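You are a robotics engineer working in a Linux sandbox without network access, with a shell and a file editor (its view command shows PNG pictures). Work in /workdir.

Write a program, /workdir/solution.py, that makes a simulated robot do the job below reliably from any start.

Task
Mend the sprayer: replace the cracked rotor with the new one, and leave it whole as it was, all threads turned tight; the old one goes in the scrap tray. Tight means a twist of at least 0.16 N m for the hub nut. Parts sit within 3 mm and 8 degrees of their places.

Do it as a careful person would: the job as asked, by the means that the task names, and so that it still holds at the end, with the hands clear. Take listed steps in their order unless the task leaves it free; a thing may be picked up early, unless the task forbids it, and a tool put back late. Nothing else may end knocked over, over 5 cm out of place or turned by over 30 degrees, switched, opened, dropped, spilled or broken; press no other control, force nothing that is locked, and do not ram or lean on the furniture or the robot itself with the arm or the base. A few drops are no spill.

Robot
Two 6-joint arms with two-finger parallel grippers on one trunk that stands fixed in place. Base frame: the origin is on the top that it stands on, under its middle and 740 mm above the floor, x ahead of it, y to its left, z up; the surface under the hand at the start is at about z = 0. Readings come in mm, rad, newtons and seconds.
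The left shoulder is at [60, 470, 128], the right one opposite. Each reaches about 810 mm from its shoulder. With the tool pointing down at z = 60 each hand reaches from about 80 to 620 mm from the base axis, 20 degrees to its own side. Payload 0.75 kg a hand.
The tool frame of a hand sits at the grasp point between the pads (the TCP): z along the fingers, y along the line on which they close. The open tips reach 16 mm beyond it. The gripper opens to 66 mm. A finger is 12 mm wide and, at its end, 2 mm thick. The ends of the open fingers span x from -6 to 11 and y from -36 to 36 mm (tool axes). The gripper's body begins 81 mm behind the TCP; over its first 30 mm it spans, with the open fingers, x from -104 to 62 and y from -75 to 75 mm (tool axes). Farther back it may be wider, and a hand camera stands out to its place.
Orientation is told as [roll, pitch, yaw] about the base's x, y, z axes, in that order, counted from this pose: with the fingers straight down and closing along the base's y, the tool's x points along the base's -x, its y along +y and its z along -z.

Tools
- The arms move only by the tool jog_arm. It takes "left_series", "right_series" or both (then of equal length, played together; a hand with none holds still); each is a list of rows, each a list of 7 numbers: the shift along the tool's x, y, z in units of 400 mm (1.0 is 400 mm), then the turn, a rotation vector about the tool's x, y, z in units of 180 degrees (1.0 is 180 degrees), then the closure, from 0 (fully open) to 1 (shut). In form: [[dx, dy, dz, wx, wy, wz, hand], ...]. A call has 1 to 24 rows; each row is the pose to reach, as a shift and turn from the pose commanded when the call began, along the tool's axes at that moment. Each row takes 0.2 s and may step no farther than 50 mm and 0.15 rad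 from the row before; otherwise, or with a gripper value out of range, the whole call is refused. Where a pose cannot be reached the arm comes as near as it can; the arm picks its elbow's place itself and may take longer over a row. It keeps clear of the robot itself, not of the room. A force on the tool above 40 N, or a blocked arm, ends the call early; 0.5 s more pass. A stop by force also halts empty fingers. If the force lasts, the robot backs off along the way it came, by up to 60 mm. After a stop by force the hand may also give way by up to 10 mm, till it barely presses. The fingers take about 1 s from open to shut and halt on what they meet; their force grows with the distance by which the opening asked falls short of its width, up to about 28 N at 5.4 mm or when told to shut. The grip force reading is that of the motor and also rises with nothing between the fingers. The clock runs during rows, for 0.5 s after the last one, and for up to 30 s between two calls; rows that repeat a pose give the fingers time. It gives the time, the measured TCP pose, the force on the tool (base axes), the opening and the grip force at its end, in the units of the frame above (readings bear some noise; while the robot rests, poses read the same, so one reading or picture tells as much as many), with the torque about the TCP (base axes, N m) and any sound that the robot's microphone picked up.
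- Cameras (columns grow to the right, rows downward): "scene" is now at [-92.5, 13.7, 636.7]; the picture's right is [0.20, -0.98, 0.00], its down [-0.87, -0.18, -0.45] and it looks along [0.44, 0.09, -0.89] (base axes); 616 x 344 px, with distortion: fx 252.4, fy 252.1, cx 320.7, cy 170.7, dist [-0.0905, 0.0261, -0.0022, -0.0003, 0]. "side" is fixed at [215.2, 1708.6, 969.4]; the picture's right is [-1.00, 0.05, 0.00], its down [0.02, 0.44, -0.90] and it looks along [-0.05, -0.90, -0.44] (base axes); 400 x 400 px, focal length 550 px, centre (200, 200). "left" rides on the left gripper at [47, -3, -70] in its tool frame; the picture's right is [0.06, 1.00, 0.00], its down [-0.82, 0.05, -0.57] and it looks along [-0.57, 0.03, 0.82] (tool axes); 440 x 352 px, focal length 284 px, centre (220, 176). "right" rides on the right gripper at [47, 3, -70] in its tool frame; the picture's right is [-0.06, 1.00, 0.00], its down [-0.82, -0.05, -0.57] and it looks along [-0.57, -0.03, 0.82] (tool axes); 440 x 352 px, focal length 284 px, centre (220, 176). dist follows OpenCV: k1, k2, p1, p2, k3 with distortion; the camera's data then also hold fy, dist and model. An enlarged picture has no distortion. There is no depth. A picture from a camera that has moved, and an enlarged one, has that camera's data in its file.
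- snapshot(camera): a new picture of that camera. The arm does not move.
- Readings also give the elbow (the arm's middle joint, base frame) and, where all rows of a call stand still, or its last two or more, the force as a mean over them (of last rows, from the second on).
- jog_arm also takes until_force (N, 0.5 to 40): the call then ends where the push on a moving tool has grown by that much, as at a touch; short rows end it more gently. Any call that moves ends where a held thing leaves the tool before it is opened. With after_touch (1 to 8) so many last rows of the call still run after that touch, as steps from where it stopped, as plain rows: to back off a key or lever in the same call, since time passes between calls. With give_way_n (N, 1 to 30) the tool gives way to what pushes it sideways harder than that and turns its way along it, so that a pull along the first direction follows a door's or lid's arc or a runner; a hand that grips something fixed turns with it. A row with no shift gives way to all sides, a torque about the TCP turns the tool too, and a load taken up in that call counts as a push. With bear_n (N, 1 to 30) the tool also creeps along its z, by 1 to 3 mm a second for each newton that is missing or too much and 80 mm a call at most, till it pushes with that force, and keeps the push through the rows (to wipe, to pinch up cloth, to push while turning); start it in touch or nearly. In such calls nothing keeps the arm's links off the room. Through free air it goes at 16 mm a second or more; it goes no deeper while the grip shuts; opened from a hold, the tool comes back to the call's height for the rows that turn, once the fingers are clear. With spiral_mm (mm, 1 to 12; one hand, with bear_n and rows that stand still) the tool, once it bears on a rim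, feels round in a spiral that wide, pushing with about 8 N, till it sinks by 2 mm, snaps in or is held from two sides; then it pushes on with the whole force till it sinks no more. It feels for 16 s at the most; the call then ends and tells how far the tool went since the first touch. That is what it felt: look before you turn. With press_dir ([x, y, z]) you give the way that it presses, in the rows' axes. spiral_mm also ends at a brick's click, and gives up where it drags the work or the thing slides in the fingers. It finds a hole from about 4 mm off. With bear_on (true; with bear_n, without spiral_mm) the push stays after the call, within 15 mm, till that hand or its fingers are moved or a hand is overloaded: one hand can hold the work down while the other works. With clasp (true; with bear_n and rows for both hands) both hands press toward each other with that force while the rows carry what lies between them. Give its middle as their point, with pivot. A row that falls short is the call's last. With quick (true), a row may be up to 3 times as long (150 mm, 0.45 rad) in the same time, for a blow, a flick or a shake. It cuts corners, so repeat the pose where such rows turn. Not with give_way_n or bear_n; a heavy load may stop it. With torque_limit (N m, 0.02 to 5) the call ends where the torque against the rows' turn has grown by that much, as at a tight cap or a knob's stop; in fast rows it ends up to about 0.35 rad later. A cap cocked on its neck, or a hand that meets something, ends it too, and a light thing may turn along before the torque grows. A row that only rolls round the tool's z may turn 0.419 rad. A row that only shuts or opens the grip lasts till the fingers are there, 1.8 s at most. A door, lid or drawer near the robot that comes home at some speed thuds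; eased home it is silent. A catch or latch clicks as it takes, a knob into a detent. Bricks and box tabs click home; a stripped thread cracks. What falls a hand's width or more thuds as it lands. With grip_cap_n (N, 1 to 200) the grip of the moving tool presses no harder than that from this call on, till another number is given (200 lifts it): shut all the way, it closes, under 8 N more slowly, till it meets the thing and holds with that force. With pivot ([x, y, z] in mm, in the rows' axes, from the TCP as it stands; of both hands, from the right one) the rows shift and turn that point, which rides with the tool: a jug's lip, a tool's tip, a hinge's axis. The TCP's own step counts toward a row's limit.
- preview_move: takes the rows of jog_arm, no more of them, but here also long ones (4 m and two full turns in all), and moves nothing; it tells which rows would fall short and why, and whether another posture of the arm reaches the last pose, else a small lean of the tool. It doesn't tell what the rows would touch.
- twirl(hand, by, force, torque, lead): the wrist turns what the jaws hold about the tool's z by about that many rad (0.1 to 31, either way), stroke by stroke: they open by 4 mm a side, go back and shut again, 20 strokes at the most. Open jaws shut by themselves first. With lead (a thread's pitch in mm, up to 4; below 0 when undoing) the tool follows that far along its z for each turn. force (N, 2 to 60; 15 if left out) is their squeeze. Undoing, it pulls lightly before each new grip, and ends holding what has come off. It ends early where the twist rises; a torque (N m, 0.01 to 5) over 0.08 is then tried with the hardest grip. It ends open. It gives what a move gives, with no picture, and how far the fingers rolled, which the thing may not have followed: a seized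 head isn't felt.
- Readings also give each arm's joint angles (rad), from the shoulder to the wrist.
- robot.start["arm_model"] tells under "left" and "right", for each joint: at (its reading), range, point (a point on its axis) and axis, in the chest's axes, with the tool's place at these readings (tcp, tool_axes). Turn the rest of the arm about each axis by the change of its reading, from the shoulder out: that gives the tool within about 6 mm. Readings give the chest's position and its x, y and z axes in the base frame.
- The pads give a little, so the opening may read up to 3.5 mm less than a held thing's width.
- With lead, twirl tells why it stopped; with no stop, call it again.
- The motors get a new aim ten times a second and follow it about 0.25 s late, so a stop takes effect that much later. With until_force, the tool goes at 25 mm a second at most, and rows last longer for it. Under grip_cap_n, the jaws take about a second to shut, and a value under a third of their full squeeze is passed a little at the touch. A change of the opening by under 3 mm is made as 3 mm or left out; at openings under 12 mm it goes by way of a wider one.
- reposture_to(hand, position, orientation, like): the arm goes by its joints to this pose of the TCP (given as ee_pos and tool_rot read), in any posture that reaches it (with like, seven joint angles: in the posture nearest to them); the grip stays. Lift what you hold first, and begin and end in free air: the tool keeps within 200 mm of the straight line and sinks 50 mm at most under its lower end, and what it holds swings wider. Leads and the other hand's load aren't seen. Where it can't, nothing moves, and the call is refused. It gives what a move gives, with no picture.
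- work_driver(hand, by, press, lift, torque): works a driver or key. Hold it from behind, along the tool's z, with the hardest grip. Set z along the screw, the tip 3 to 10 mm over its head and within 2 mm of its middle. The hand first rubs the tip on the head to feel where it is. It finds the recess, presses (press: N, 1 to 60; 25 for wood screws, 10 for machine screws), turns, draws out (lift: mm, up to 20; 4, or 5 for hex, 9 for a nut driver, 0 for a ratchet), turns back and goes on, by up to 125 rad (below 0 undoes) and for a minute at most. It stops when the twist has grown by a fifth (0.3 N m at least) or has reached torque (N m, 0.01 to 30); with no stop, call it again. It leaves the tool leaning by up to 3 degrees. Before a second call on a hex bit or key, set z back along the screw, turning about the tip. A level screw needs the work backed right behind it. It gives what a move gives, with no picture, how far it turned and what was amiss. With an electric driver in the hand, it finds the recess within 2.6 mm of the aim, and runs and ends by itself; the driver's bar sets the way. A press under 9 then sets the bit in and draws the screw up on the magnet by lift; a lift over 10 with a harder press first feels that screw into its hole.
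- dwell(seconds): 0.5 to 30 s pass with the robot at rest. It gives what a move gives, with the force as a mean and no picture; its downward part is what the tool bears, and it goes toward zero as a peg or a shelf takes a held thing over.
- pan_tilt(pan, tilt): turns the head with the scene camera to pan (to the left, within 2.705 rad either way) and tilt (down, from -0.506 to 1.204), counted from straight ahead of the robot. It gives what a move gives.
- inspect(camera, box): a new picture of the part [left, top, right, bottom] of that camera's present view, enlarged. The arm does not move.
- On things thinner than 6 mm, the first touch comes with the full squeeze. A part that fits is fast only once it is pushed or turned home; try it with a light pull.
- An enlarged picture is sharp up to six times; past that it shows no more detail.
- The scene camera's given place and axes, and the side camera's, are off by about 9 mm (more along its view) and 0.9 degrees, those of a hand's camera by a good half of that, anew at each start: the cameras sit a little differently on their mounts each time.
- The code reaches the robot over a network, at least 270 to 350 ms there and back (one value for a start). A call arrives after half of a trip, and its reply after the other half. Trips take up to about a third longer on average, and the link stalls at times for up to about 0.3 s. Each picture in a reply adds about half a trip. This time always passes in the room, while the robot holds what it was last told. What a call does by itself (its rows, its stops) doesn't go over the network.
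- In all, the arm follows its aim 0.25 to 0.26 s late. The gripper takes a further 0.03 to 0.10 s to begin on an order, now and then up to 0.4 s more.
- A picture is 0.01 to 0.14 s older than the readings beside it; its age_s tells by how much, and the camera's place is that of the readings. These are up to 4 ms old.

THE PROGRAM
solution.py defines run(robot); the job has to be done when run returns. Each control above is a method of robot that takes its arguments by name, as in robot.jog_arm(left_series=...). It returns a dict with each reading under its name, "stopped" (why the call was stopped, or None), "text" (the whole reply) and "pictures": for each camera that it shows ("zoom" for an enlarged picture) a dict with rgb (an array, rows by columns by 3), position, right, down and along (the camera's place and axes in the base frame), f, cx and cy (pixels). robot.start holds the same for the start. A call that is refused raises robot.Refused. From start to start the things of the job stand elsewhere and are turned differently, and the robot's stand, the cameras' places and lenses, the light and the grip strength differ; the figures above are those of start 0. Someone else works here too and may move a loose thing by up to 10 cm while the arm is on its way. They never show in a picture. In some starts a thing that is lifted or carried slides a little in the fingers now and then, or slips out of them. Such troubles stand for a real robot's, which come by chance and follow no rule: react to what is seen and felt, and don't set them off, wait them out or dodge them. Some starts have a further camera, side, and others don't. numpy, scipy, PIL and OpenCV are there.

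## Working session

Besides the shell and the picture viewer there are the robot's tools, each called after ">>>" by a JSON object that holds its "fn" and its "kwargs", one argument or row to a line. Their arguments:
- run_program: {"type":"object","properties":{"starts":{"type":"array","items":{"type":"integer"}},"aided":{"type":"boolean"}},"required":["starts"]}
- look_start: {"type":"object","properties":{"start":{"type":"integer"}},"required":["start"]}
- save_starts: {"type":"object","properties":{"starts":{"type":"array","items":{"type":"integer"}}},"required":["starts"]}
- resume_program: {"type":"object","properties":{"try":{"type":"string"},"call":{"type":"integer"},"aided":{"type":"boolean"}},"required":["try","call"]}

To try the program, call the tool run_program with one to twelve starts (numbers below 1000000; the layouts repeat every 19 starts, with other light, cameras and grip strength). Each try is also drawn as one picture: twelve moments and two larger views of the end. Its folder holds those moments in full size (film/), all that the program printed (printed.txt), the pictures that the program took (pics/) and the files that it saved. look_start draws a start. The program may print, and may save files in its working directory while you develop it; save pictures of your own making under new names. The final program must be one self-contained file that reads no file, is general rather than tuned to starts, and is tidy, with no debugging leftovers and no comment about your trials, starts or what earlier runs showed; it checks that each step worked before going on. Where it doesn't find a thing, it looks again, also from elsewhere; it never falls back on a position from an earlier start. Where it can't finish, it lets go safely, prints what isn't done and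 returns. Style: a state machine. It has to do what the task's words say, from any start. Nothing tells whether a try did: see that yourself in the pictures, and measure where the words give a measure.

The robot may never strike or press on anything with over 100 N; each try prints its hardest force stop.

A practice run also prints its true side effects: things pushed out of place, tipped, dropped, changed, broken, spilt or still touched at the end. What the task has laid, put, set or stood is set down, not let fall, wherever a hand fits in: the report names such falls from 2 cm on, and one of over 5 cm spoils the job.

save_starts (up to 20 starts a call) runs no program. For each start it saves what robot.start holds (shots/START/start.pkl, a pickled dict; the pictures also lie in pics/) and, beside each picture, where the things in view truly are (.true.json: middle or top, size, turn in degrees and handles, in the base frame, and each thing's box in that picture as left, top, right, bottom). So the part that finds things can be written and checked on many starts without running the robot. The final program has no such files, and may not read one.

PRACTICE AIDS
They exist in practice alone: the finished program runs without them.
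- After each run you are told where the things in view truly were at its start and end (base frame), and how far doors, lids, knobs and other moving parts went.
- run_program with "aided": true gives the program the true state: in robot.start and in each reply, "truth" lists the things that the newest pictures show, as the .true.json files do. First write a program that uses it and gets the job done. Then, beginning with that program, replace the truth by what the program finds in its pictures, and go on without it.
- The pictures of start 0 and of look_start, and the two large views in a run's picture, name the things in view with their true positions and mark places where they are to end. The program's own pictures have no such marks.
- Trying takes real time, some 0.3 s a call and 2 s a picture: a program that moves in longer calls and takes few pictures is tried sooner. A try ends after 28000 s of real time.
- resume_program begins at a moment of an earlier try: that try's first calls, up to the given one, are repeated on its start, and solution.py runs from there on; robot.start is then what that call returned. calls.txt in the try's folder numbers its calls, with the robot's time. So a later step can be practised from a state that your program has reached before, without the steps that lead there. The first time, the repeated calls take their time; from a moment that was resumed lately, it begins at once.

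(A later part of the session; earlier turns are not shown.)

```bash
cd /workdir && sed -n 1270,1677p solution.py
```

```text
        arm.grip(0.0)
        for pose in self.lookouts(arm, TABLE_STANDS):
            self.room.travel(arm, pose)
            views.append(arm.look())
        arm.balance, arm.fingers, arm.open_view = colour_balance(views), find_fingers(views), views[0]
        arm.calibrate()
        if (abs(arm.finger_gaps(arm.errors)) < 1.5).sum() < 45:
            raise Trouble('the %s fingers are not seen well enough' % arm.side)
        self.room.views += views

    def learn_arm(self, arm):
        """Find the sprayer and calibrate the arm on its disc from several sides."""
        for pose in self.lookouts(arm, SPRAYER_STANDS + TABLE_STANDS):
            self.room.travel(arm, pose)
            view = arm.look()
            self.room.views.append(view)
            if any(self.meet_disc(arm, arm.zoom(view, spot, 100), Pose(spot), 3) for spot in ring_spots(view)):
                break
        else:
            raise Trouble('the sprayer is not found')
        stands = [(arm.outward * 90, 215, 0), (0, 180, arm.outward), (0, 180, 0)]
        for aside, z, turn in stands[::1 if arm is self.left else 2]:
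            place = self.disc.shifted((0, aside, z - DISC_Z))
            self.room.travel(arm, self.lookout_over(arm, place, arm.inward + turn))
            view = arm.look()
            self.room.views.append(view)
            self.meet_disc(arm, view, self.disc, 1)
        if len(arm.disc_fits) < 2:
            raise Trouble('the filter disc is not seen well enough')

    def meet_disc(self, arm, view, guess, doubt):
        """Fit the disc in this picture, calibrate the arm anew and lay the work frame by it."""
        camera = fit_disc(view, guess, doubt)
        if camera is None:
            return False
        if not arm.disc_fits:
            seen = view.camera @ camera.inv() @ guess
            arm.first_disc = upright(seen.at_height(DISC_Z).p, seen.heading)
        arm.disc_fits.append((view, camera.inv() @ guess))
        arm.calibrate()
        self.disc = self.room.sprayer = arm.disc().at_height(DISC_Z)
        for each in (self.left, self.right):
            if each.disc_fits:
                each.anchor(self.disc @ each.disc().inv())
        self.room.rebuild()
        return True

    # ---- looking

    def look(self, arm):
        """A new picture; near the sprayer its disc corrects the hand's pose."""
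        view = arm.look()
        if span(arm.pose.p - self.disc.p) < 100 and arm.pose.p[2] < 230:
            camera = fit_disc(view, self.disc, 0) or fit_disc(view, self.disc, 1)
            if camera and np.linalg.norm(camera.p - view.camera.p) < 25:
                arm.anchor(camera @ view.camera.inv() @ arm.nudge)
                view.camera = camera
        return view

    def lookout_over(self, arm, place, heading):
        """The most upright reachable tool pose at a place, with this heading or the opposite one."""
        for tilt, turn in itertools.product(np.arange(0, -0.7, -0.1), (0, np.pi)):
            pose = downward(place.p, heading + turn, tilt)
            if arm.at_ease(pose):
                return pose
        raise Trouble('the %s arm cannot get over there' % arm.side)

    def spot(self, view, part, around, reach):
        """Look for a part near a point in this picture and note its place."""
        arm, known, mounted, fallen = view.arm, self.places.get(part), self.on_spindle(around), part in self.fallen
        covers = [(self.shapes[arm.part], arm.load)] if arm.part else []
        if mounted:
            covers += [(other, pose) for other, pose in self.places.items()
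                       if other is not part and self.on_spindle(pose.p) and pose.p[2] > around[2] + 5]
            covers += [] if part is NUT else [(SPINDLE, self.disc.at_height(0))]
        if part is TRAY and self.parked(OLD):
            covers.append((self.shapes[OLD], self.places[OLD]))
        guesses = [known] if known and np.linalg.norm(known.p - around) < reach else []
        shapes = fallen_shapes(part) if fallen else [self.shapes[part]]
        doubt = FALLEN if fallen else ON_SPINDLE if mounted else ON_TABLE
        # The board is yellowish and paper is white, so a stray rotor has to show more of its outline.
        outline = 0.7 if fallen or (part is NEW and not mounted) else 0.0
        for guess in guesses + footprints(view, part, around, reach, covers):
            shape, sighting = max(((shape, fit_part(view, shape, guess, doubt, covers)) for shape in shapes),
                                  key=lambda fit: fit[1].edged - fit[1].spill)
            placed = sighting.play < 2.2 or (guess is known and arm.part)
            if convincing(sighting) and placed and sighting.edged > outline:
                pose = sighting.pose
                if part is TRAY or (fallen and pose.p[2] < 0):
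                    pose = Pose(view.ground(view.project(pose.p), 0)[0], pose.R)
                self.places[part], self.shapes[part] = pose if fallen else upright(pose.p, pose.heading), shape
                self.room.tray = self.places.get(TRAY)
                self.unseen.discard(part)
                return True
        return False

    def confirm(self, arm, part, reach):
        """See that a part is near the place noted for it."""
        if not any(self.spot(self.look(arm), part, self.places[part].p, reach) for _ in range(2)):
            self.unseen.add(part)
            raise Trouble('the %s is not seen where it should be' % part.name)

    def find(self, arm, part):
        """Look for a part on the table and on the sprayer: over its last place, and then from elsewhere."""
        known, stands = self.places.get(part), self.lookouts(arm, TABLE_STANDS + SPRAYER_STANDS)
        if known:
            stands = [downward(known.at_height(z).p, arm.inward + turn, tilt) for z, turn, tilt in
                      ((240, 0, 0.4), (240, 1.2, 0.4), (200, 0, 0), (200, -1.2, 0), (180, 0, -0.3))] + stands
        levels = [] if part is TRAY else [DISC_Z, part.seat, THREAD_START]
        for stand in filter(arm.at_ease, stands):
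            if self.room.intrusion(stand.apply(arm.points())) > 8:
                continue
            self.room.travel(arm, stand)
            view = self.look(arm)
            self.room.learn(view)
            areas = [(view.ground([view.size / 2], 0)[0], 350)] + [(self.disc.at_height(z).p, 110) for z in levels]
            if any(self.spot(view, part, *area) for area in areas):
                return
        self.unseen.add(part)
        raise Trouble('the %s is not found' % part.name)

    def look_at_load(self, arm):
        """See how the part sits in the fingers now."""
        view = self.look(arm)
        part, pose = self.shapes[arm.part], arm.load
        pierced = part is not NUT and self.on_spindle(pose.p) and pose.p[2] + part.levels[-1] < STUD_TOP
        covers = [(SPINDLE, self.disc.at_height(0))] if pierced else []
        sightings = [fit_part(view, part, pose, IN_HAND, covers)]
        if sightings[0].edged < 0.7 or not convincing(sightings[0]):
            sightings += [fit_part(view, part, guess, IN_HAND, covers)
                          for guess in slid_poses(view, part, pose, arm.pose, covers)]
        best = max(filter(convincing, sightings), key=lambda sighting: sighting.edged, default=None)
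        if best:
            arm.hold = arm.pose.inv() @ best.pose
        return view

    # ---- picking up

    def hover_height(self, part):
        """How far above its grip on a part the hand is clear of what stands there."""
        point = self.places[part].p
        if span(point - self.disc.p) < 60:
            return max(self.room.sprayer_top + 16 - point[2], 30)
        return 100 if part in self.fallen else 65

    def choose_grip(self, arm, part):
        """The grip within reach that has most room, is most upright and central, and has not failed before."""
        pose, shape = self.places[part], self.shapes[part]
        headings = pose.heading + np.array([0, np.pi]) if is_long(part) else arm.inward + np.arange(8) * TURN / 8
        flat_blades = is_long(part) and shape.width == part.width and not self.mounted(part)
        offsets = (0, -50, 50, -75, 75, -100, 100) if flat_blades else (0,)

        def cost(grip):
            tool = grip.tool(pose)
            failures = sum(30 + 40 * (np.linalg.norm(rotvec(tool.R @ other.R.T)) < 0.25)
                           for other in self.failed_grips if span(tool.p - other.p) < 20)
            return (self.room.crowding(arm, tool, grip.opening) + 60 * abs(grip.tilt) + 40 * (np.pi - tool.lean)
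                    + 2 * abs(wrap(grip.heading - arm.inward)) + 70 * bool(grip.along) + abs(grip.along) / 2 + failures)

        grips = [Grip(shape, *way) for way in itertools.product(headings, np.arange(-0.6, 0.61, 0.1), offsets)]
        for grip in sorted(grips, key=cost):
            if all(arm.at_ease(grip.tool(pose).shifted(UP * rise)) for rise in (0, self.hover_height(part))):
                return grip
        raise Trouble('the %s is out of reach' % part.name)

    def approach(self, arm, part, grip):
        """Bring the open fingers around a part, looking again on the way down; false if that has to start anew."""
        mounted, hover = self.mounted(part), self.hover_height(part)
        for rise in (hover, min(hover - 1, 25), 0):
            before = self.places[part]
            way = UP if rise == hover else before.R[:, 2]
            goal = grip.tool(before).shifted(way * rise)
            if rise == hover:
                self.room.travel(arm, goal)
            else:
                arm.toward(goal.shifted(UP * 2), step=6, until_force=12)
                arm.settle(goal, *((2, 4) if rise else (1, 1.5)))
            blocked = rise < hover and np.linalg.norm(goal.p - arm.pose.p) > 10
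            found = self.spot(self.look(arm), part, before.p, 6 if mounted else 130)
            moved = span(self.places[part].p - before.p) > (25 if rise == hover else 6)
            turned = self.turn_between(part, before) > 0.15 or self.shapes[part].width != grip.shape.width
            if blocked or not found or moved or turned:
                self.failed_grips += [grip.tool(before)] if blocked or not found else []
                arm.shift(UP * (hover - rise))
                if not found:
                    self.find(arm, part)
                return False
        goal = grip.tool(self.places[part])
        arm.settle(goal, 1.5, 1.5)
        if np.linalg.norm(goal.p - arm.pose.p) > 4:
            self.failed_grips.append(goal)
            arm.shift(UP * hover)
            return False
        return True

    def close_on(self, arm, part, grip):
        hold = arm.pose.inv() @ self.places[part]
        if not is_long(part):
            spare = self.places[part].heading - arm.pose.heading
            hold = hold @ upright((0, 0, 0), (wrap(spare, part.period) if part.period else 0) - spare)
        arm.grip(1.0)
        width = arm.opening
        if abs(width - grip.width) > 2.8:
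            self.failed_grips.append(arm.pose)
            arm.release(1 - grip.opening / FULL_OPENING)
            raise Trouble('the fingers shut to %.0f mm, which is not the %s' % (width, part.name))
        arm.part, arm.hold, arm.held_width = part, Pose(hold.p * (1, 0, 1), hold.R), width
        self.fallen.discard(part)
        del self.places[part]

    def grasp(self, arm, part):
        if part not in self.places:
            self.find(arm, part)
        for _ in range(5):
            grip = self.choose_grip(arm, part)
            arm.release(1 - grip.opening / FULL_OPENING)
            if self.approach(arm, part, grip):
                return self.close_on(arm, part, grip)
        raise Trouble('the fingers do not get around the %s' % part.name)

    def lift(self, arm):
        """Raise the held part straight up till it is clear."""
        start, over_sprayer = arm.pose, span(arm.load.p - self.disc.p) < 110
        clear = STUD_TOP + 10 if over_sprayer else max(arm.load_height + 10, 45)
        for _ in range(12):
            if arm.load_height > clear:
                self.look_at_load(arm)
                if arm.load_height > clear - 2:
                    break
            arm.toward(start.at_height(arm.pose.p[2] + min(clear + 5 - arm.load_height, 20)), step=5)
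            arm.check_hold()
        else:
            raise Trouble('the %s is stuck' % arm.part.name)
        if over_sprayer and arm.load_height < clear + 20:
            # A stretched arm dips as its joints turn back, so it leaves on a rising slope.
            back = (arm.shoulder - arm.pose.p) * (1, 1, 0)
            arm.shift(UP * 30 + 18 * back / span(back), step=6)
            arm.check_hold()

    def take(self, arm, part):
        """Pick a part up, unless the hand holds it already."""
        if arm.part is not part:
            self.grasp(arm, part)
        self.lift(arm)

    # ---- putting down

    def best_goal(self, arm, place, rise, heading=None):
        """The tool pose that puts the held part at this place, with room to rise, at a heading or as suits the arm."""
        headings = arm.inward + np.arange(8) * TURN / 8 if heading is None else np.array([heading])
        turns = headings - arm.hold.inv().heading
        if is_long(arm.part):
            turns += wrap(place.heading - turns, np.pi)
        goals = [upright(place.p, turn) @ arm.hold.inv() for turn in turns]
        goals = [goal for goal in goals if all(arm.posture(goal.shifted(UP * z)) is not None for z in (0, rise))]
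        if not goals:
            raise Trouble('the place for the %s is out of reach' % arm.part.name)
        now = arm.pose.heading
        return min(goals, key=lambda goal: self.room.crowding(arm, goal) + 3 * abs(wrap(goal.heading - now)))

    def touch_down(self, arm, goal):
        """Lower the tool till the held part rests on something."""
        idle = 0
        while arm.pose.p[2] > goal.p[2] + 5 and idle < 3:
            before = arm.pose.p[2]
            arm.toward(goal.at_height(max(before - 7, goal.p[2] + 2)), step=2, until_force=10)
            arm.check_hold()
            idle = idle + 1 if before - arm.pose.p[2] < 1 else 0
        arm.press(-2 * UP, 8)
        arm.check_hold()

    def set_down(self, arm, place):
        """Stand the held part on a level place below the hand, let go and see where it is."""
        part = arm.part
        arm.toward(self.best_goal(arm, place, 0, arm.pose.heading).shifted(UP * 40), until_force=15)
        self.look_at_load(arm)
        goal = self.best_goal(arm, place, 0, arm.pose.heading)
        arm.toward(goal.shifted(UP * 10), step=5, until_force=12)
        self.touch_down(arm, goal)
        if arm.load.p[2] > place.p[2] + 9:
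            self.room.occupy(place.p, 40)
            raise Trouble('something is in the way under the %s' % part.name)
        self.places[part] = upright(arm.load.at_height(place.p[2]).p, arm.load.heading)
        arm.release()
        arm.shift(UP * 65)
        if not self.spot(self.look(arm), part, self.places[part].p, 40):
            self.find(arm, part)

    def parking_place(self, arm):
        """A bare spot of table near the sprayer with room for the held part and the hand."""
        room, part, choices = self.room, arm.part, []
        space = room.open_space()
        for other, pose in self.places.items():
            for point in pose.apply(spine(other)) if pose.p[2] < 20 else ():
                space = np.minimum(space, room.distance(point) - other.half[1] - 15)
        remoteness = room.distance(self.disc.p) + 5 * np.maximum(abs(room.distance(arm.shoulder) - 340) - 120, 0)
        for heading in arm.inward + np.arange(-2, 2) * TURN / 8 * is_long(part):
            under = room.spots[:, :, None] + upright((0, 0, 0), heading).apply(spine(part))[:, :2]
            free = space[room.cells(under)].min(-1)
            cost = remoteness + 8 * np.maximum(60 - free, 0)
            for index in np.argsort(cost, axis=None)[:400:4]:
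                place = upright((*room.spots.reshape(-1, 2)[index], 0), heading)
                tool = Grip(part, heading).tool(place)
                if free.flat[index] > part.half[1] + 5 and arm.at_ease(tool):
                    choices.append((cost.flat[index] + 10 * room.crowding(arm, tool), place))
            if not is_long(part):
                break
        if not choices:
            raise Trouble('there is no free spot on the table')
        return min(choices, key=lambda choice: choice[0])[1]

    def park(self, arm, part):
        self.take(arm, part)
        place = self.parking_place(arm)
        self.room.travel(arm, self.best_goal(arm, place, 70).shifted(UP * 70))
        self.set_down(arm, place)

    def insert(self, arm, seat, gate, heading=None):
        """Lower the held part over the spindle or the stud, whose top is at gate, down to its seat."""
        def goal_at(z):
            return self.best_goal(arm, seat, 0, heading).shifted(UP * (z - seat.p[2]))

        arrival = STUD_TOP + 26 - seat.p[2]
        first = self.best_goal(arm, seat, arrival, heading)
        heading = first.heading
        self.room.travel(arm, first.shifted(UP * arrival))
        for _ in range(3):
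            for z, across in ((STUD_TOP + 9, 1.5), (gate + 4, 0.7), (gate + 3, 0.7)):
                self.look_at_load(arm)
                arm.settle(goal_at(z), across, 2.5)
            self.touch_down(arm, goal_at(seat.p[2]))
            self.look_at_load(arm)
            gap = arm.load.p - seat.p
            if gap[2] < 1.8 and (span(gap) < 1.5 or arm.part is not NUT):
                return
            arm.toward(goal_at(STUD_TOP + 14), step=5)
        raise Trouble('the %s does not go on' % arm.part.name)

    def leave_on_spindle(self, arm):
        """Let go of the held part, rise and see that it sits on its seat."""
        part = arm.part
        self.places[part] = upright(self.disc.at_height(part.seat).p, arm.load.heading)
        arm.release()
        arm.shift(UP * (self.room.sprayer_top + 35 - arm.pose.p[2]))
        self.confirm(arm, part, 6)
        if not self.seated(part):
            raise Trouble('the %s is not on its seat' % part.name)

    def fit_on_spindle(self, arm):
        part = arm.part
        self.insert(arm, self.room.sprayer.at_height(part.seat), SHOULDER_Z)
        self.leave_on_spindle(arm)
        self.done.add(part)

    # ---- turning the nut

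    def heading_for_roll(self, arm, roll):
        """The heading over the sprayer at which the last joint reads roll."""
        return np.arctan2(*(self.disc.p - arm.shoulder)[1::-1]) - arm.sense * (roll + arm.errors[5])

    def held_in_line(self, arm):
        """Whether the held nut's axis is that of the wrist."""
        return span(arm.hold.p) < 4.5 and arm.hold.lean > np.pi - 0.08

    def grip_nut(self, arm, roll):
        """See how high the nut stands and grip it, with the wrist wound to roll."""
        if span(arm.pose.p - self.disc.p) > 8 or arm.pose.lean < np.pi - 0.1:
            self.room.travel(arm, downward(self.disc.at_height(175).p, arm.inward))
        if arm.pose.p[2] > 160:
            self.look(arm)
            arm.toward(downward(self.disc.at_height(145).p, arm.pose.heading), step=6, until_force=12)
        self.confirm(arm, NUT, 6)
        arm.roll(arm.joints[-1] - roll)
        place = self.disc.at_height(self.places[NUT].p[2])
        grip = Grip(NUT, arm.pose.heading)
        goal = grip.tool(place)
        if arm.pose.p[2] > goal.p[2] + 12:
            arm.toward(goal.shifted(UP * 6), step=6, until_force=12)
        arm.settle(goal, 1.2, 2.0)
        self.close_on(arm, NUT, grip)
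        return place.p[2]

    def leave_nut(self, arm):
        arm.check_hold()
        self.places[NUT] = upright(self.disc.at_height(arm.load.p[2]).p, arm.load.heading)
        self.room.set_sprayer_top(arm.load.p[2] + NUT.levels[-1])
        arm.release(0.15)

    def pull(self, arm):
        """Pull lightly at what the hand holds."""
        arm.press(3 * UP, 10)
        arm.check_hold()

    def snug(self, arm):
        """Turn on in small steps till the nut is at its stop; gives the twist read."""
        twist = 0.0
        for step in range(14):
            if arm.joints[-1] < arm.chain.low[-1] + 0.15:
                return 0.0
            arm.roll(0.05, rest=3)
            twist = max(twist, arm.moment[2])
            if twist > AT_STOP or (step == 4 and twist < 0.13):
                break
        return twist


def run(robot):
    Job(robot).run()
```

>>> {"fn": "run_program", "kwargs": {
  "starts": [213,214,215,216,217,218,219,220,221,222,223,224]
}}

```text
start 213: the program ran to its end; ended at 604 s after 349 calls; force stops 0; side effects: none; picture: runs/033_start213/film.png
truly, at the start (base frame, mm): new rotor middle [68.0, 253.0, 11.0], turned 53.0 degrees; hub nut middle [198.0, 50.0, 123.0], turned -90.0 degrees; cracked rotor middle [198.0, 50.0, 86.0], turned -90.0 degrees; wash scrap tray top [119.0, -221.0, 4.0], turned 1.0 degrees; leaflet middle [509.0, 124.0, 133.0], turned -94.0 degrees; scrap tray middle [119.0, -221.0, 18.0], turned 1.0 degrees
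truly, at the end (base frame, mm): new rotor middle [198.0, 51.0, 86.0], turned 90.0 degrees; thrust ring middle [198.0, 49.0, 103.0], turned -108.0 degrees; hub nut middle [198.0, 50.0, 123.0], turned 78.0 degrees; cracked rotor middle [123.0, -222.0, 15.0], turned -179.0 degrees; wash scrap tray top [119.0, -221.0, 4.0], turned 1.0 degrees; scrap tray middle [119.0, -221.0, 18.0], turned 1.0 degrees; leaflet middle [509.0, 124.0, 133.0], turned -94.0 degrees
The hub nut is on its seat, tightened to a reading of 0.49 N m.
The sprayer is mended.

start 214: the program ran to its end; ended at 738 s after 416 calls; force stops 0; side effects: none; picture: runs/033_start214/film.png
truly, at the start (base frame, mm): new rotor middle [225.0, 367.0, 11.0], turned 66.0 degrees; thrust ring middle [298.0, 50.0, 103.0], turned -90.0 degrees; hub nut middle [298.0, 50.0, 123.0], turned -90.0 degrees; cracked rotor middle [298.0, 50.0, 86.0], turned -90.0 degrees; wash scrap tray top [318.0, -241.0, 4.0], turned 14.0 degrees; scrap tray middle [318.0, -241.0, 18.0], turned 14.0 degrees; leaflet middle [599.0, 161.0, 133.0], turned -94.0 degrees
truly, at the end (base frame, mm): new rotor middle [297.0, 50.0, 86.0], turned 90.0 degrees; thrust ring middle [298.0, 51.0, 103.0], turned -90.0 degrees; hub nut middle [298.0, 50.0, 123.0], turned -57.0 degrees; cracked rotor middle [322.0, -241.0, 15.0], turned 14.0 degrees; wash scrap tray top [318.0, -242.0, 4.0], turned 14.0 degrees; scrap tray middle [318.0, -242.0, 18.0], turned 14.0 degrees
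scrap_old_rotor: the cracked rotor slipped out of the right hand
scrap_old_rotor: the cracked rotor slipped out of the right hand
The hub nut is on its seat, tightened to a reading of 0.49 N m.
The sprayer is mended.

start 215: the program ran to its end; ended at 638 s after 362 calls; force stops 0; side effects: none; picture: runs/033_start215/film.png
truly, at the start (base frame, mm): new rotor middle [264.0, 307.0, 11.0], turned -119.0 degrees; thrust ring middle [298.0, 50.0, 103.0], turned -90.0 degrees; hub nut middle [298.0, 50.0, 123.0], turned -90.0 degrees; cracked rotor middle [298.0, 50.0, 86.0], turned -90.0 degrees; wash scrap tray top [329.0, -302.0, 4.0], turned 8.0 degrees; leaflet middle [520.0, 156.0, 133.0], turned -81.0 degrees; scrap tray middle [329.0, -302.0, 18.0], turned 8.0 degrees; long chime bar middle [8.0, -90.0, 3.0], turned -95.0 degrees
truly, at the end (base frame, mm): new rotor middle [298.0, 51.0, 86.0], turned -91.0 degrees; thrust ring middle [298.0, 50.0, 103.0], turned -90.0 degrees; hub nut middle [298.0, 50.0, 123.0], turned -54.0 degrees; cracked rotor middle [332.0, -302.0, 15.0], turned -172.0 degrees; wash scrap tray top [329.0, -302.0, 4.0], turned 8.0 degrees; scrap tray middle [329.0, -302.0, 18.0], turned 8.0 degrees; leaflet middle [520.0, 156.0, 133.0], turned -81.0 degrees
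The hub nut is on its seat, tightened to a reading of 0.50 N m.
The sprayer is mended.

start 216: the program ran to its end; ended at 657 s after 387 calls; force stops 0; side effects: none; picture: runs/033_start216/film.png
truly, at the start (base frame, mm): new rotor middle [180.0, 338.0, 11.0], turned -174.0 degrees; thrust ring middle [248.0, 50.0, 103.0], turned -90.0 degrees; hub nut middle [248.0, 50.0, 123.0], turned -90.0 degrees; cracked rotor middle [248.0, 50.0, 86.0], turned -90.0 degrees; wash scrap tray top [187.0, -236.0, 4.0], turned -5.0 degrees; leaflet middle [563.0, 66.0, 133.0], turned -88.0 degrees; scrap tray middle [187.0, -236.0, 18.0], turned -5.0 degrees
truly, at the end (base frame, mm): new rotor middle [249.0, 50.0, 86.0], turned -90.0 degrees; thrust ring middle [248.0, 51.0, 103.0], turned -104.0 degrees; hub nut middle [248.0, 50.0, 123.0], turned 116.0 degrees; cracked rotor middle [192.0, -238.0, 15.0], turned -5.0 degrees; wash scrap tray top [187.0, -236.0, 4.0], turned -5.0 degrees; scrap tray middle [187.0, -236.0, 18.0], turned -5.0 degrees
The hub nut is on its seat, tightened to a reading of 0.46 N m.
The sprayer is mended.

start 217: the program ran to its end; ended at 615 s after 370 calls; force stops 0; side effects: none; picture: runs/033_start217/film.png
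truly, at the start (base frame, mm): new rotor middle [253.0, 338.0, 11.0], turned -107.0 degrees; thrust ring middle [398.0, 50.0, 103.0], turned -90.0 degrees; hub nut middle [398.0, 50.0, 123.0], turned -90.0 degrees; cracked rotor middle [398.0, 50.0, 86.0], turned -90.0 degrees; wash scrap tray top [512.0, -235.0, 4.0], turned 1.0 degrees; long chime bar middle [108.0, -90.0, 3.0], turned -95.0 degrees; short chime bar middle [48.0, 130.0, 3.0], turned -79.0 degrees; leaflet middle [658.0, 121.0, 133.0], turned -88.0 degrees; scrap tray middle [512.0, -235.0, 18.0], turned 1.0 degrees
truly, at the end (base frame, mm): new rotor middle [399.0, 50.0, 86.0], turned -90.0 degrees; thrust ring middle [398.0, 51.0, 103.0], turned -90.0 degrees; hub nut middle [398.0, 50.0, 123.0], turned -61.0 degrees; cracked rotor middle [509.0, -233.0, 15.0], turned -179.0 degrees; wash scrap tray top [510.0, -236.0, 4.0], turned 1.0 degrees; short chime bar middle [48.0, 130.0, 3.0], turned -79.0 degrees; long chime bar middle [108.0, -90.0, 3.0], turned -95.0 degrees; scrap tray middle [510.0, -236.0, 18.0], turned 1.0 degrees
The hub nut is on its seat, tightened to a reading of 0.45 N m.
The sprayer is mended.

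start 218: the program ran to its end; ended at 658 s after 383 calls; force stops 0; side effects: none; picture: runs/033_start218/film.png
truly, at the start (base frame, mm): new rotor middle [389.0, 226.0, 11.0], turned 169.0 degrees; thrust ring middle [398.0, 50.0, 103.0], turned -90.0 degrees; hub nut middle [398.0, 50.0, 123.0], turned -90.0 degrees; cracked rotor middle [398.0, 50.0, 86.0], turned -90.0 degrees; scrap tray middle [469.0, -293.0, 18.0], turned 5.0 degrees; long chime bar middle [108.0, -90.0, 3.0], turned -95.0 degrees; short chime bar middle [48.0, 130.0, 3.0], turned -79.0 degrees
truly, at the end (base frame, mm): new rotor middle [398.0, 51.0, 86.0], turned 90.0 degrees; thrust ring middle [398.0, 50.0, 103.0], turned -79.0 degrees; hub nut middle [398.0, 50.0, 123.0], turned -58.0 degrees; cracked rotor middle [462.0, -294.0, 15.0], turned -175.0 degrees; wash scrap tray top [469.0, -293.0, 4.0], turned 5.0 degrees; scrap tray middle [469.0, -293.0, 18.0], turned 5.0 degrees; short chime bar middle [48.0, 130.0, 3.0], turned -79.0 degrees; long chime bar middle [108.0, -90.0, 3.0], turned -95.0 degrees
The hub nut is on its seat, tightened to a reading of 0.58 N m.
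The sprayer is mended.

start 219: the program ran to its end; ended at 604 s after 359 calls; force stops 0; side effects: none; picture: runs/033_start219/film.png
truly, at the start (base frame, mm): new rotor middle [45.0, 274.0, 11.0], turned -136.0 degrees; hub nut middle [198.0, 0.0, 123.0], turned -90.0 degrees; cracked rotor middle [198.0, 0.0, 86.0], turned -90.0 degrees; leaflet middle [458.0, 115.0, 133.0], turned -101.0 degrees; scrap tray middle [186.0, -228.0, 18.0], turned 6.0 degrees
truly, at the end (base frame, mm): new rotor middle [199.0, -1.0, 86.0], turned -90.0 degrees; thrust ring middle [199.0, 0.0, 103.0], turned -90.0 degrees; hub nut middle [198.0, 0.0, 123.0], turned 126.0 degrees; cracked rotor middle [190.0, -230.0, 15.0], turned -175.0 degrees; wash scrap tray top [186.0, -228.0, 4.0], turned 6.0 degrees; scrap tray middle [186.0, -228.0, 18.0], turned 6.0 degrees; leaflet middle [458.0, 115.0, 133.0], turned -101.0 degrees
The hub nut is on its seat, tightened to a reading of 0.55 N m.
The sprayer is mended.

start 220: the program ran to its end; ended at 611 s after 348 calls; force stops 0; side effects: none; picture: runs/033_start220/film.png
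truly, at the start (base frame, mm): new rotor middle [203.0, 312.0, 11.0], turned 20.0 degrees; hub nut middle [198.0, 50.0, 123.0], turned -90.0 degrees; cracked rotor middle [198.0, 50.0, 86.0], turned -90.0 degrees; leaflet middle [508.0, 55.0, 133.0], turned -92.0 degrees
truly, at the end (base frame, mm): new rotor middle [198.0, 51.0, 86.0], turned 90.0 degrees; thrust ring middle [198.0, 50.0, 103.0], turned -99.0 degrees; hub nut middle [198.0, 50.0, 123.0], turned -67.0 degrees; cracked rotor middle [50.0, -232.0, 15.0], turned -7.0 degrees; wash scrap tray top [59.0, -233.0, 4.0], turned -7.0 degrees; scrap tray middle [59.0, -233.0, 18.0], turned -7.0 degrees
The hub nut is on its seat, tightened to a reading of 0.43 N m.
The sprayer is mended.

start 221: the program ran to its end; ended at 720 s after 428 calls; force stops 0; side effects: none; picture: runs/033_start221/film.png
truly, at the start (base frame, mm): new rotor middle [237.0, 333.0, 11.0], turned -157.0 degrees; thrust ring middle [148.0, 50.0, 103.0], turned -90.0 degrees; hub nut middle [148.0, 50.0, 123.0], turned -90.0 degrees; cracked rotor middle [148.0, 50.0, 86.0], turned -90.0 degrees; wash scrap tray top [126.0, -237.0, 4.0], turned 10.0 degrees; leaflet middle [436.0, -37.0, 133.0], turned -88.0 degrees; scrap tray middle [126.0, -237.0, 18.0], turned 10.0 degrees
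truly, at the end (base frame, mm): new rotor middle [148.0, 49.0, 86.0], turned -90.0 degrees; thrust ring middle [148.0, 50.0, 103.0], turned -77.0 degrees; hub nut middle [148.0, 50.0, 123.0], turned -98.0 degrees; cracked rotor middle [129.0, -238.0, 15.0], turned -170.0 degrees; wash scrap tray top [126.0, -237.0, 4.0], turned 10.0 degrees; scrap tray middle [126.0, -237.0, 18.0], turned 10.0 degrees; leaflet middle [436.0, -37.0, 133.0], turned -88.0 degrees
scrap_old_rotor: the cracked rotor slipped out of the right hand
The hub nut is on its seat, tightened to a reading of 0.68 N m.
The sprayer is mended.

start 222: the program ran to its end; ended at 628 s after 393 calls; force stops 0; side effects: none; picture: runs/033_start222/film.png
truly, at the start (base frame, mm): new rotor middle [241.0, 342.0, 11.0], turned -156.0 degrees; thrust ring middle [298.0, 50.0, 103.0], turned -90.0 degrees; hub nut middle [298.0, 50.0, 123.0], turned -90.0 degrees; cracked rotor middle [298.0, 50.0, 86.0], turned -90.0 degrees; leaflet middle [566.0, 74.0, 133.0], turned -102.0 degrees; scrap tray middle [199.0, -280.0, 18.0], turned -9.0 degrees; long chime bar middle [8.0, -90.0, 3.0], turned -95.0 degrees
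truly, at the end (base frame, mm): new rotor middle [298.0, 49.0, 86.0], turned -90.0 degrees; thrust ring middle [299.0, 49.0, 103.0], turned -88.0 degrees; hub nut middle [298.0, 50.0, 123.0], turned 121.0 degrees; cracked rotor middle [195.0, -278.0, 15.0], turned -9.0 degrees; wash scrap tray top [199.0, -280.0, 4.0], turned -9.0 degrees; scrap tray middle [199.0, -280.0, 18.0], turned -9.0 degrees
The hub nut is on its seat, tightened to a reading of 0.49 N m.
The sprayer is mended.

start 223: the program ran to its end; ended at 630 s after 372 calls; force stops 0; side effects: none; picture: runs/033_start223/film.png
truly, at the start (base frame, mm): new rotor middle [249.0, 336.0, 11.0], turned 103.0 degrees; thrust ring middle [298.0, 50.0, 103.0], turned -90.0 degrees; hub nut middle [298.0, 50.0, 123.0], turned -90.0 degrees; cracked rotor middle [298.0, 50.0, 86.0], turned -90.0 degrees; wash scrap tray top [313.0, -238.0, 4.0], turned -6.0 degrees; scrap tray middle [313.0, -238.0, 18.0], turned -6.0 degrees; leaflet middle [622.0, 38.0, 133.0], turned -89.0 degrees; long chime bar middle [8.0, -90.0, 3.0], turned -95.0 degrees
truly, at the end (base frame, mm): new rotor middle [297.0, 51.0, 86.0], turned 90.0 degrees; thrust ring middle [298.0, 50.0, 103.0], turned -102.0 degrees; hub nut middle [298.0, 50.0, 123.0], turned -104.0 degrees; cracked rotor middle [322.0, -240.0, 15.0], turned -5.0 degrees; wash scrap tray top [313.0, -238.0, 4.0], turned -6.0 degrees; scrap tray middle [313.0, -238.0, 18.0], turned -6.0 degrees
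park_ring: the thrust ring slipped out of the left hand
The hub nut is on its seat, tightened to a reading of 0.54 N m.
The sprayer is mended.

start 224: the program ran to its end; ended at 676 s after 396 calls; force stops 0; side effects: none; picture: runs/033_start224/film.png
truly, at the start (base frame, mm): new rotor middle [294.0, 335.0, 11.0], turned 102.0 degrees; thrust ring middle [298.0, 50.0, 103.0], turned -90.0 degrees; hub nut middle [298.0, 50.0, 123.0], turned -90.0 degrees; cracked rotor middle [298.0, 50.0, 86.0], turned -90.0 degrees; leaflet middle [557.0, 55.0, 133.0], turned -103.0 degrees; scrap tray middle [219.0, -228.0, 18.0], turned 14.0 degrees; long chime bar middle [8.0, -90.0, 3.0], turned -95.0 degrees
truly, at the end (base frame, mm): new rotor middle [299.0, 49.0, 86.0], turned 90.0 degrees; thrust ring middle [299.0, 49.0, 103.0], turned -90.0 degrees; hub nut middle [298.0, 50.0, 123.0], turned -58.0 degrees; cracked rotor middle [219.0, -227.0, 15.0], turned -166.0 degrees; wash scrap tray top [218.0, -226.0, 4.0], turned 14.0 degrees; scrap tray middle [218.0, -226.0, 18.0], turned 14.0 degrees
The hub nut is on its seat, tightened to a reading of 0.60 N m.
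The sprayer is mended.
```

View /workdir/runs/033_start214/film.png

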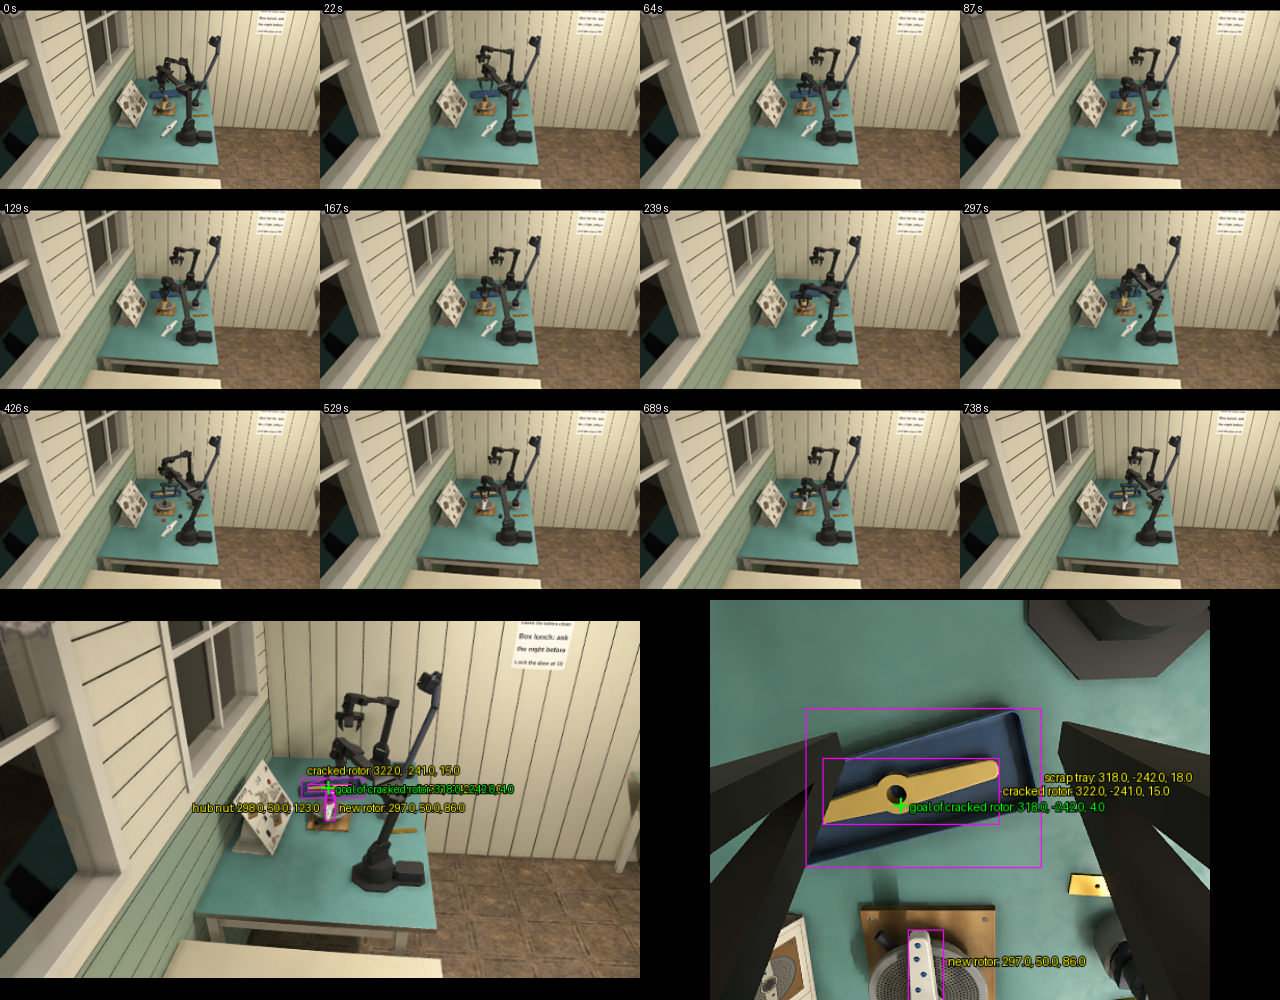

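```bash
cd /workdir && ls runs/033_start214 runs/033_start214/film; cat runs/033_start214/printed.txt; echo; head -5 runs/033_start214/calls.txt
```

```text
runs/033_start214:
calls.txt
film
film.png
pics
printed.txt
solution.py

runs/033_start214/film:
00_0s.png
01_22s.png
02_64s.png
03_87s.png
04_129s.png
05_167s.png
06_239s.png
07_297s.png
08_426s.png
09_529s.png
10_689s.png
11_738s.png
scrap_old_rotor: the cracked rotor slipped out of the right hand
scrap_old_rotor: the cracked rotor slipped out of the right hand
The hub nut is on its seat, tightened to a reading of 0.49 N m.
The sprayer is mended.

1 1.1 s jog_arm
2 6.0 s jog_arm
3 6.3 s snapshot
4 8.7 s jog_arm
5 9.1 s snapshot
```

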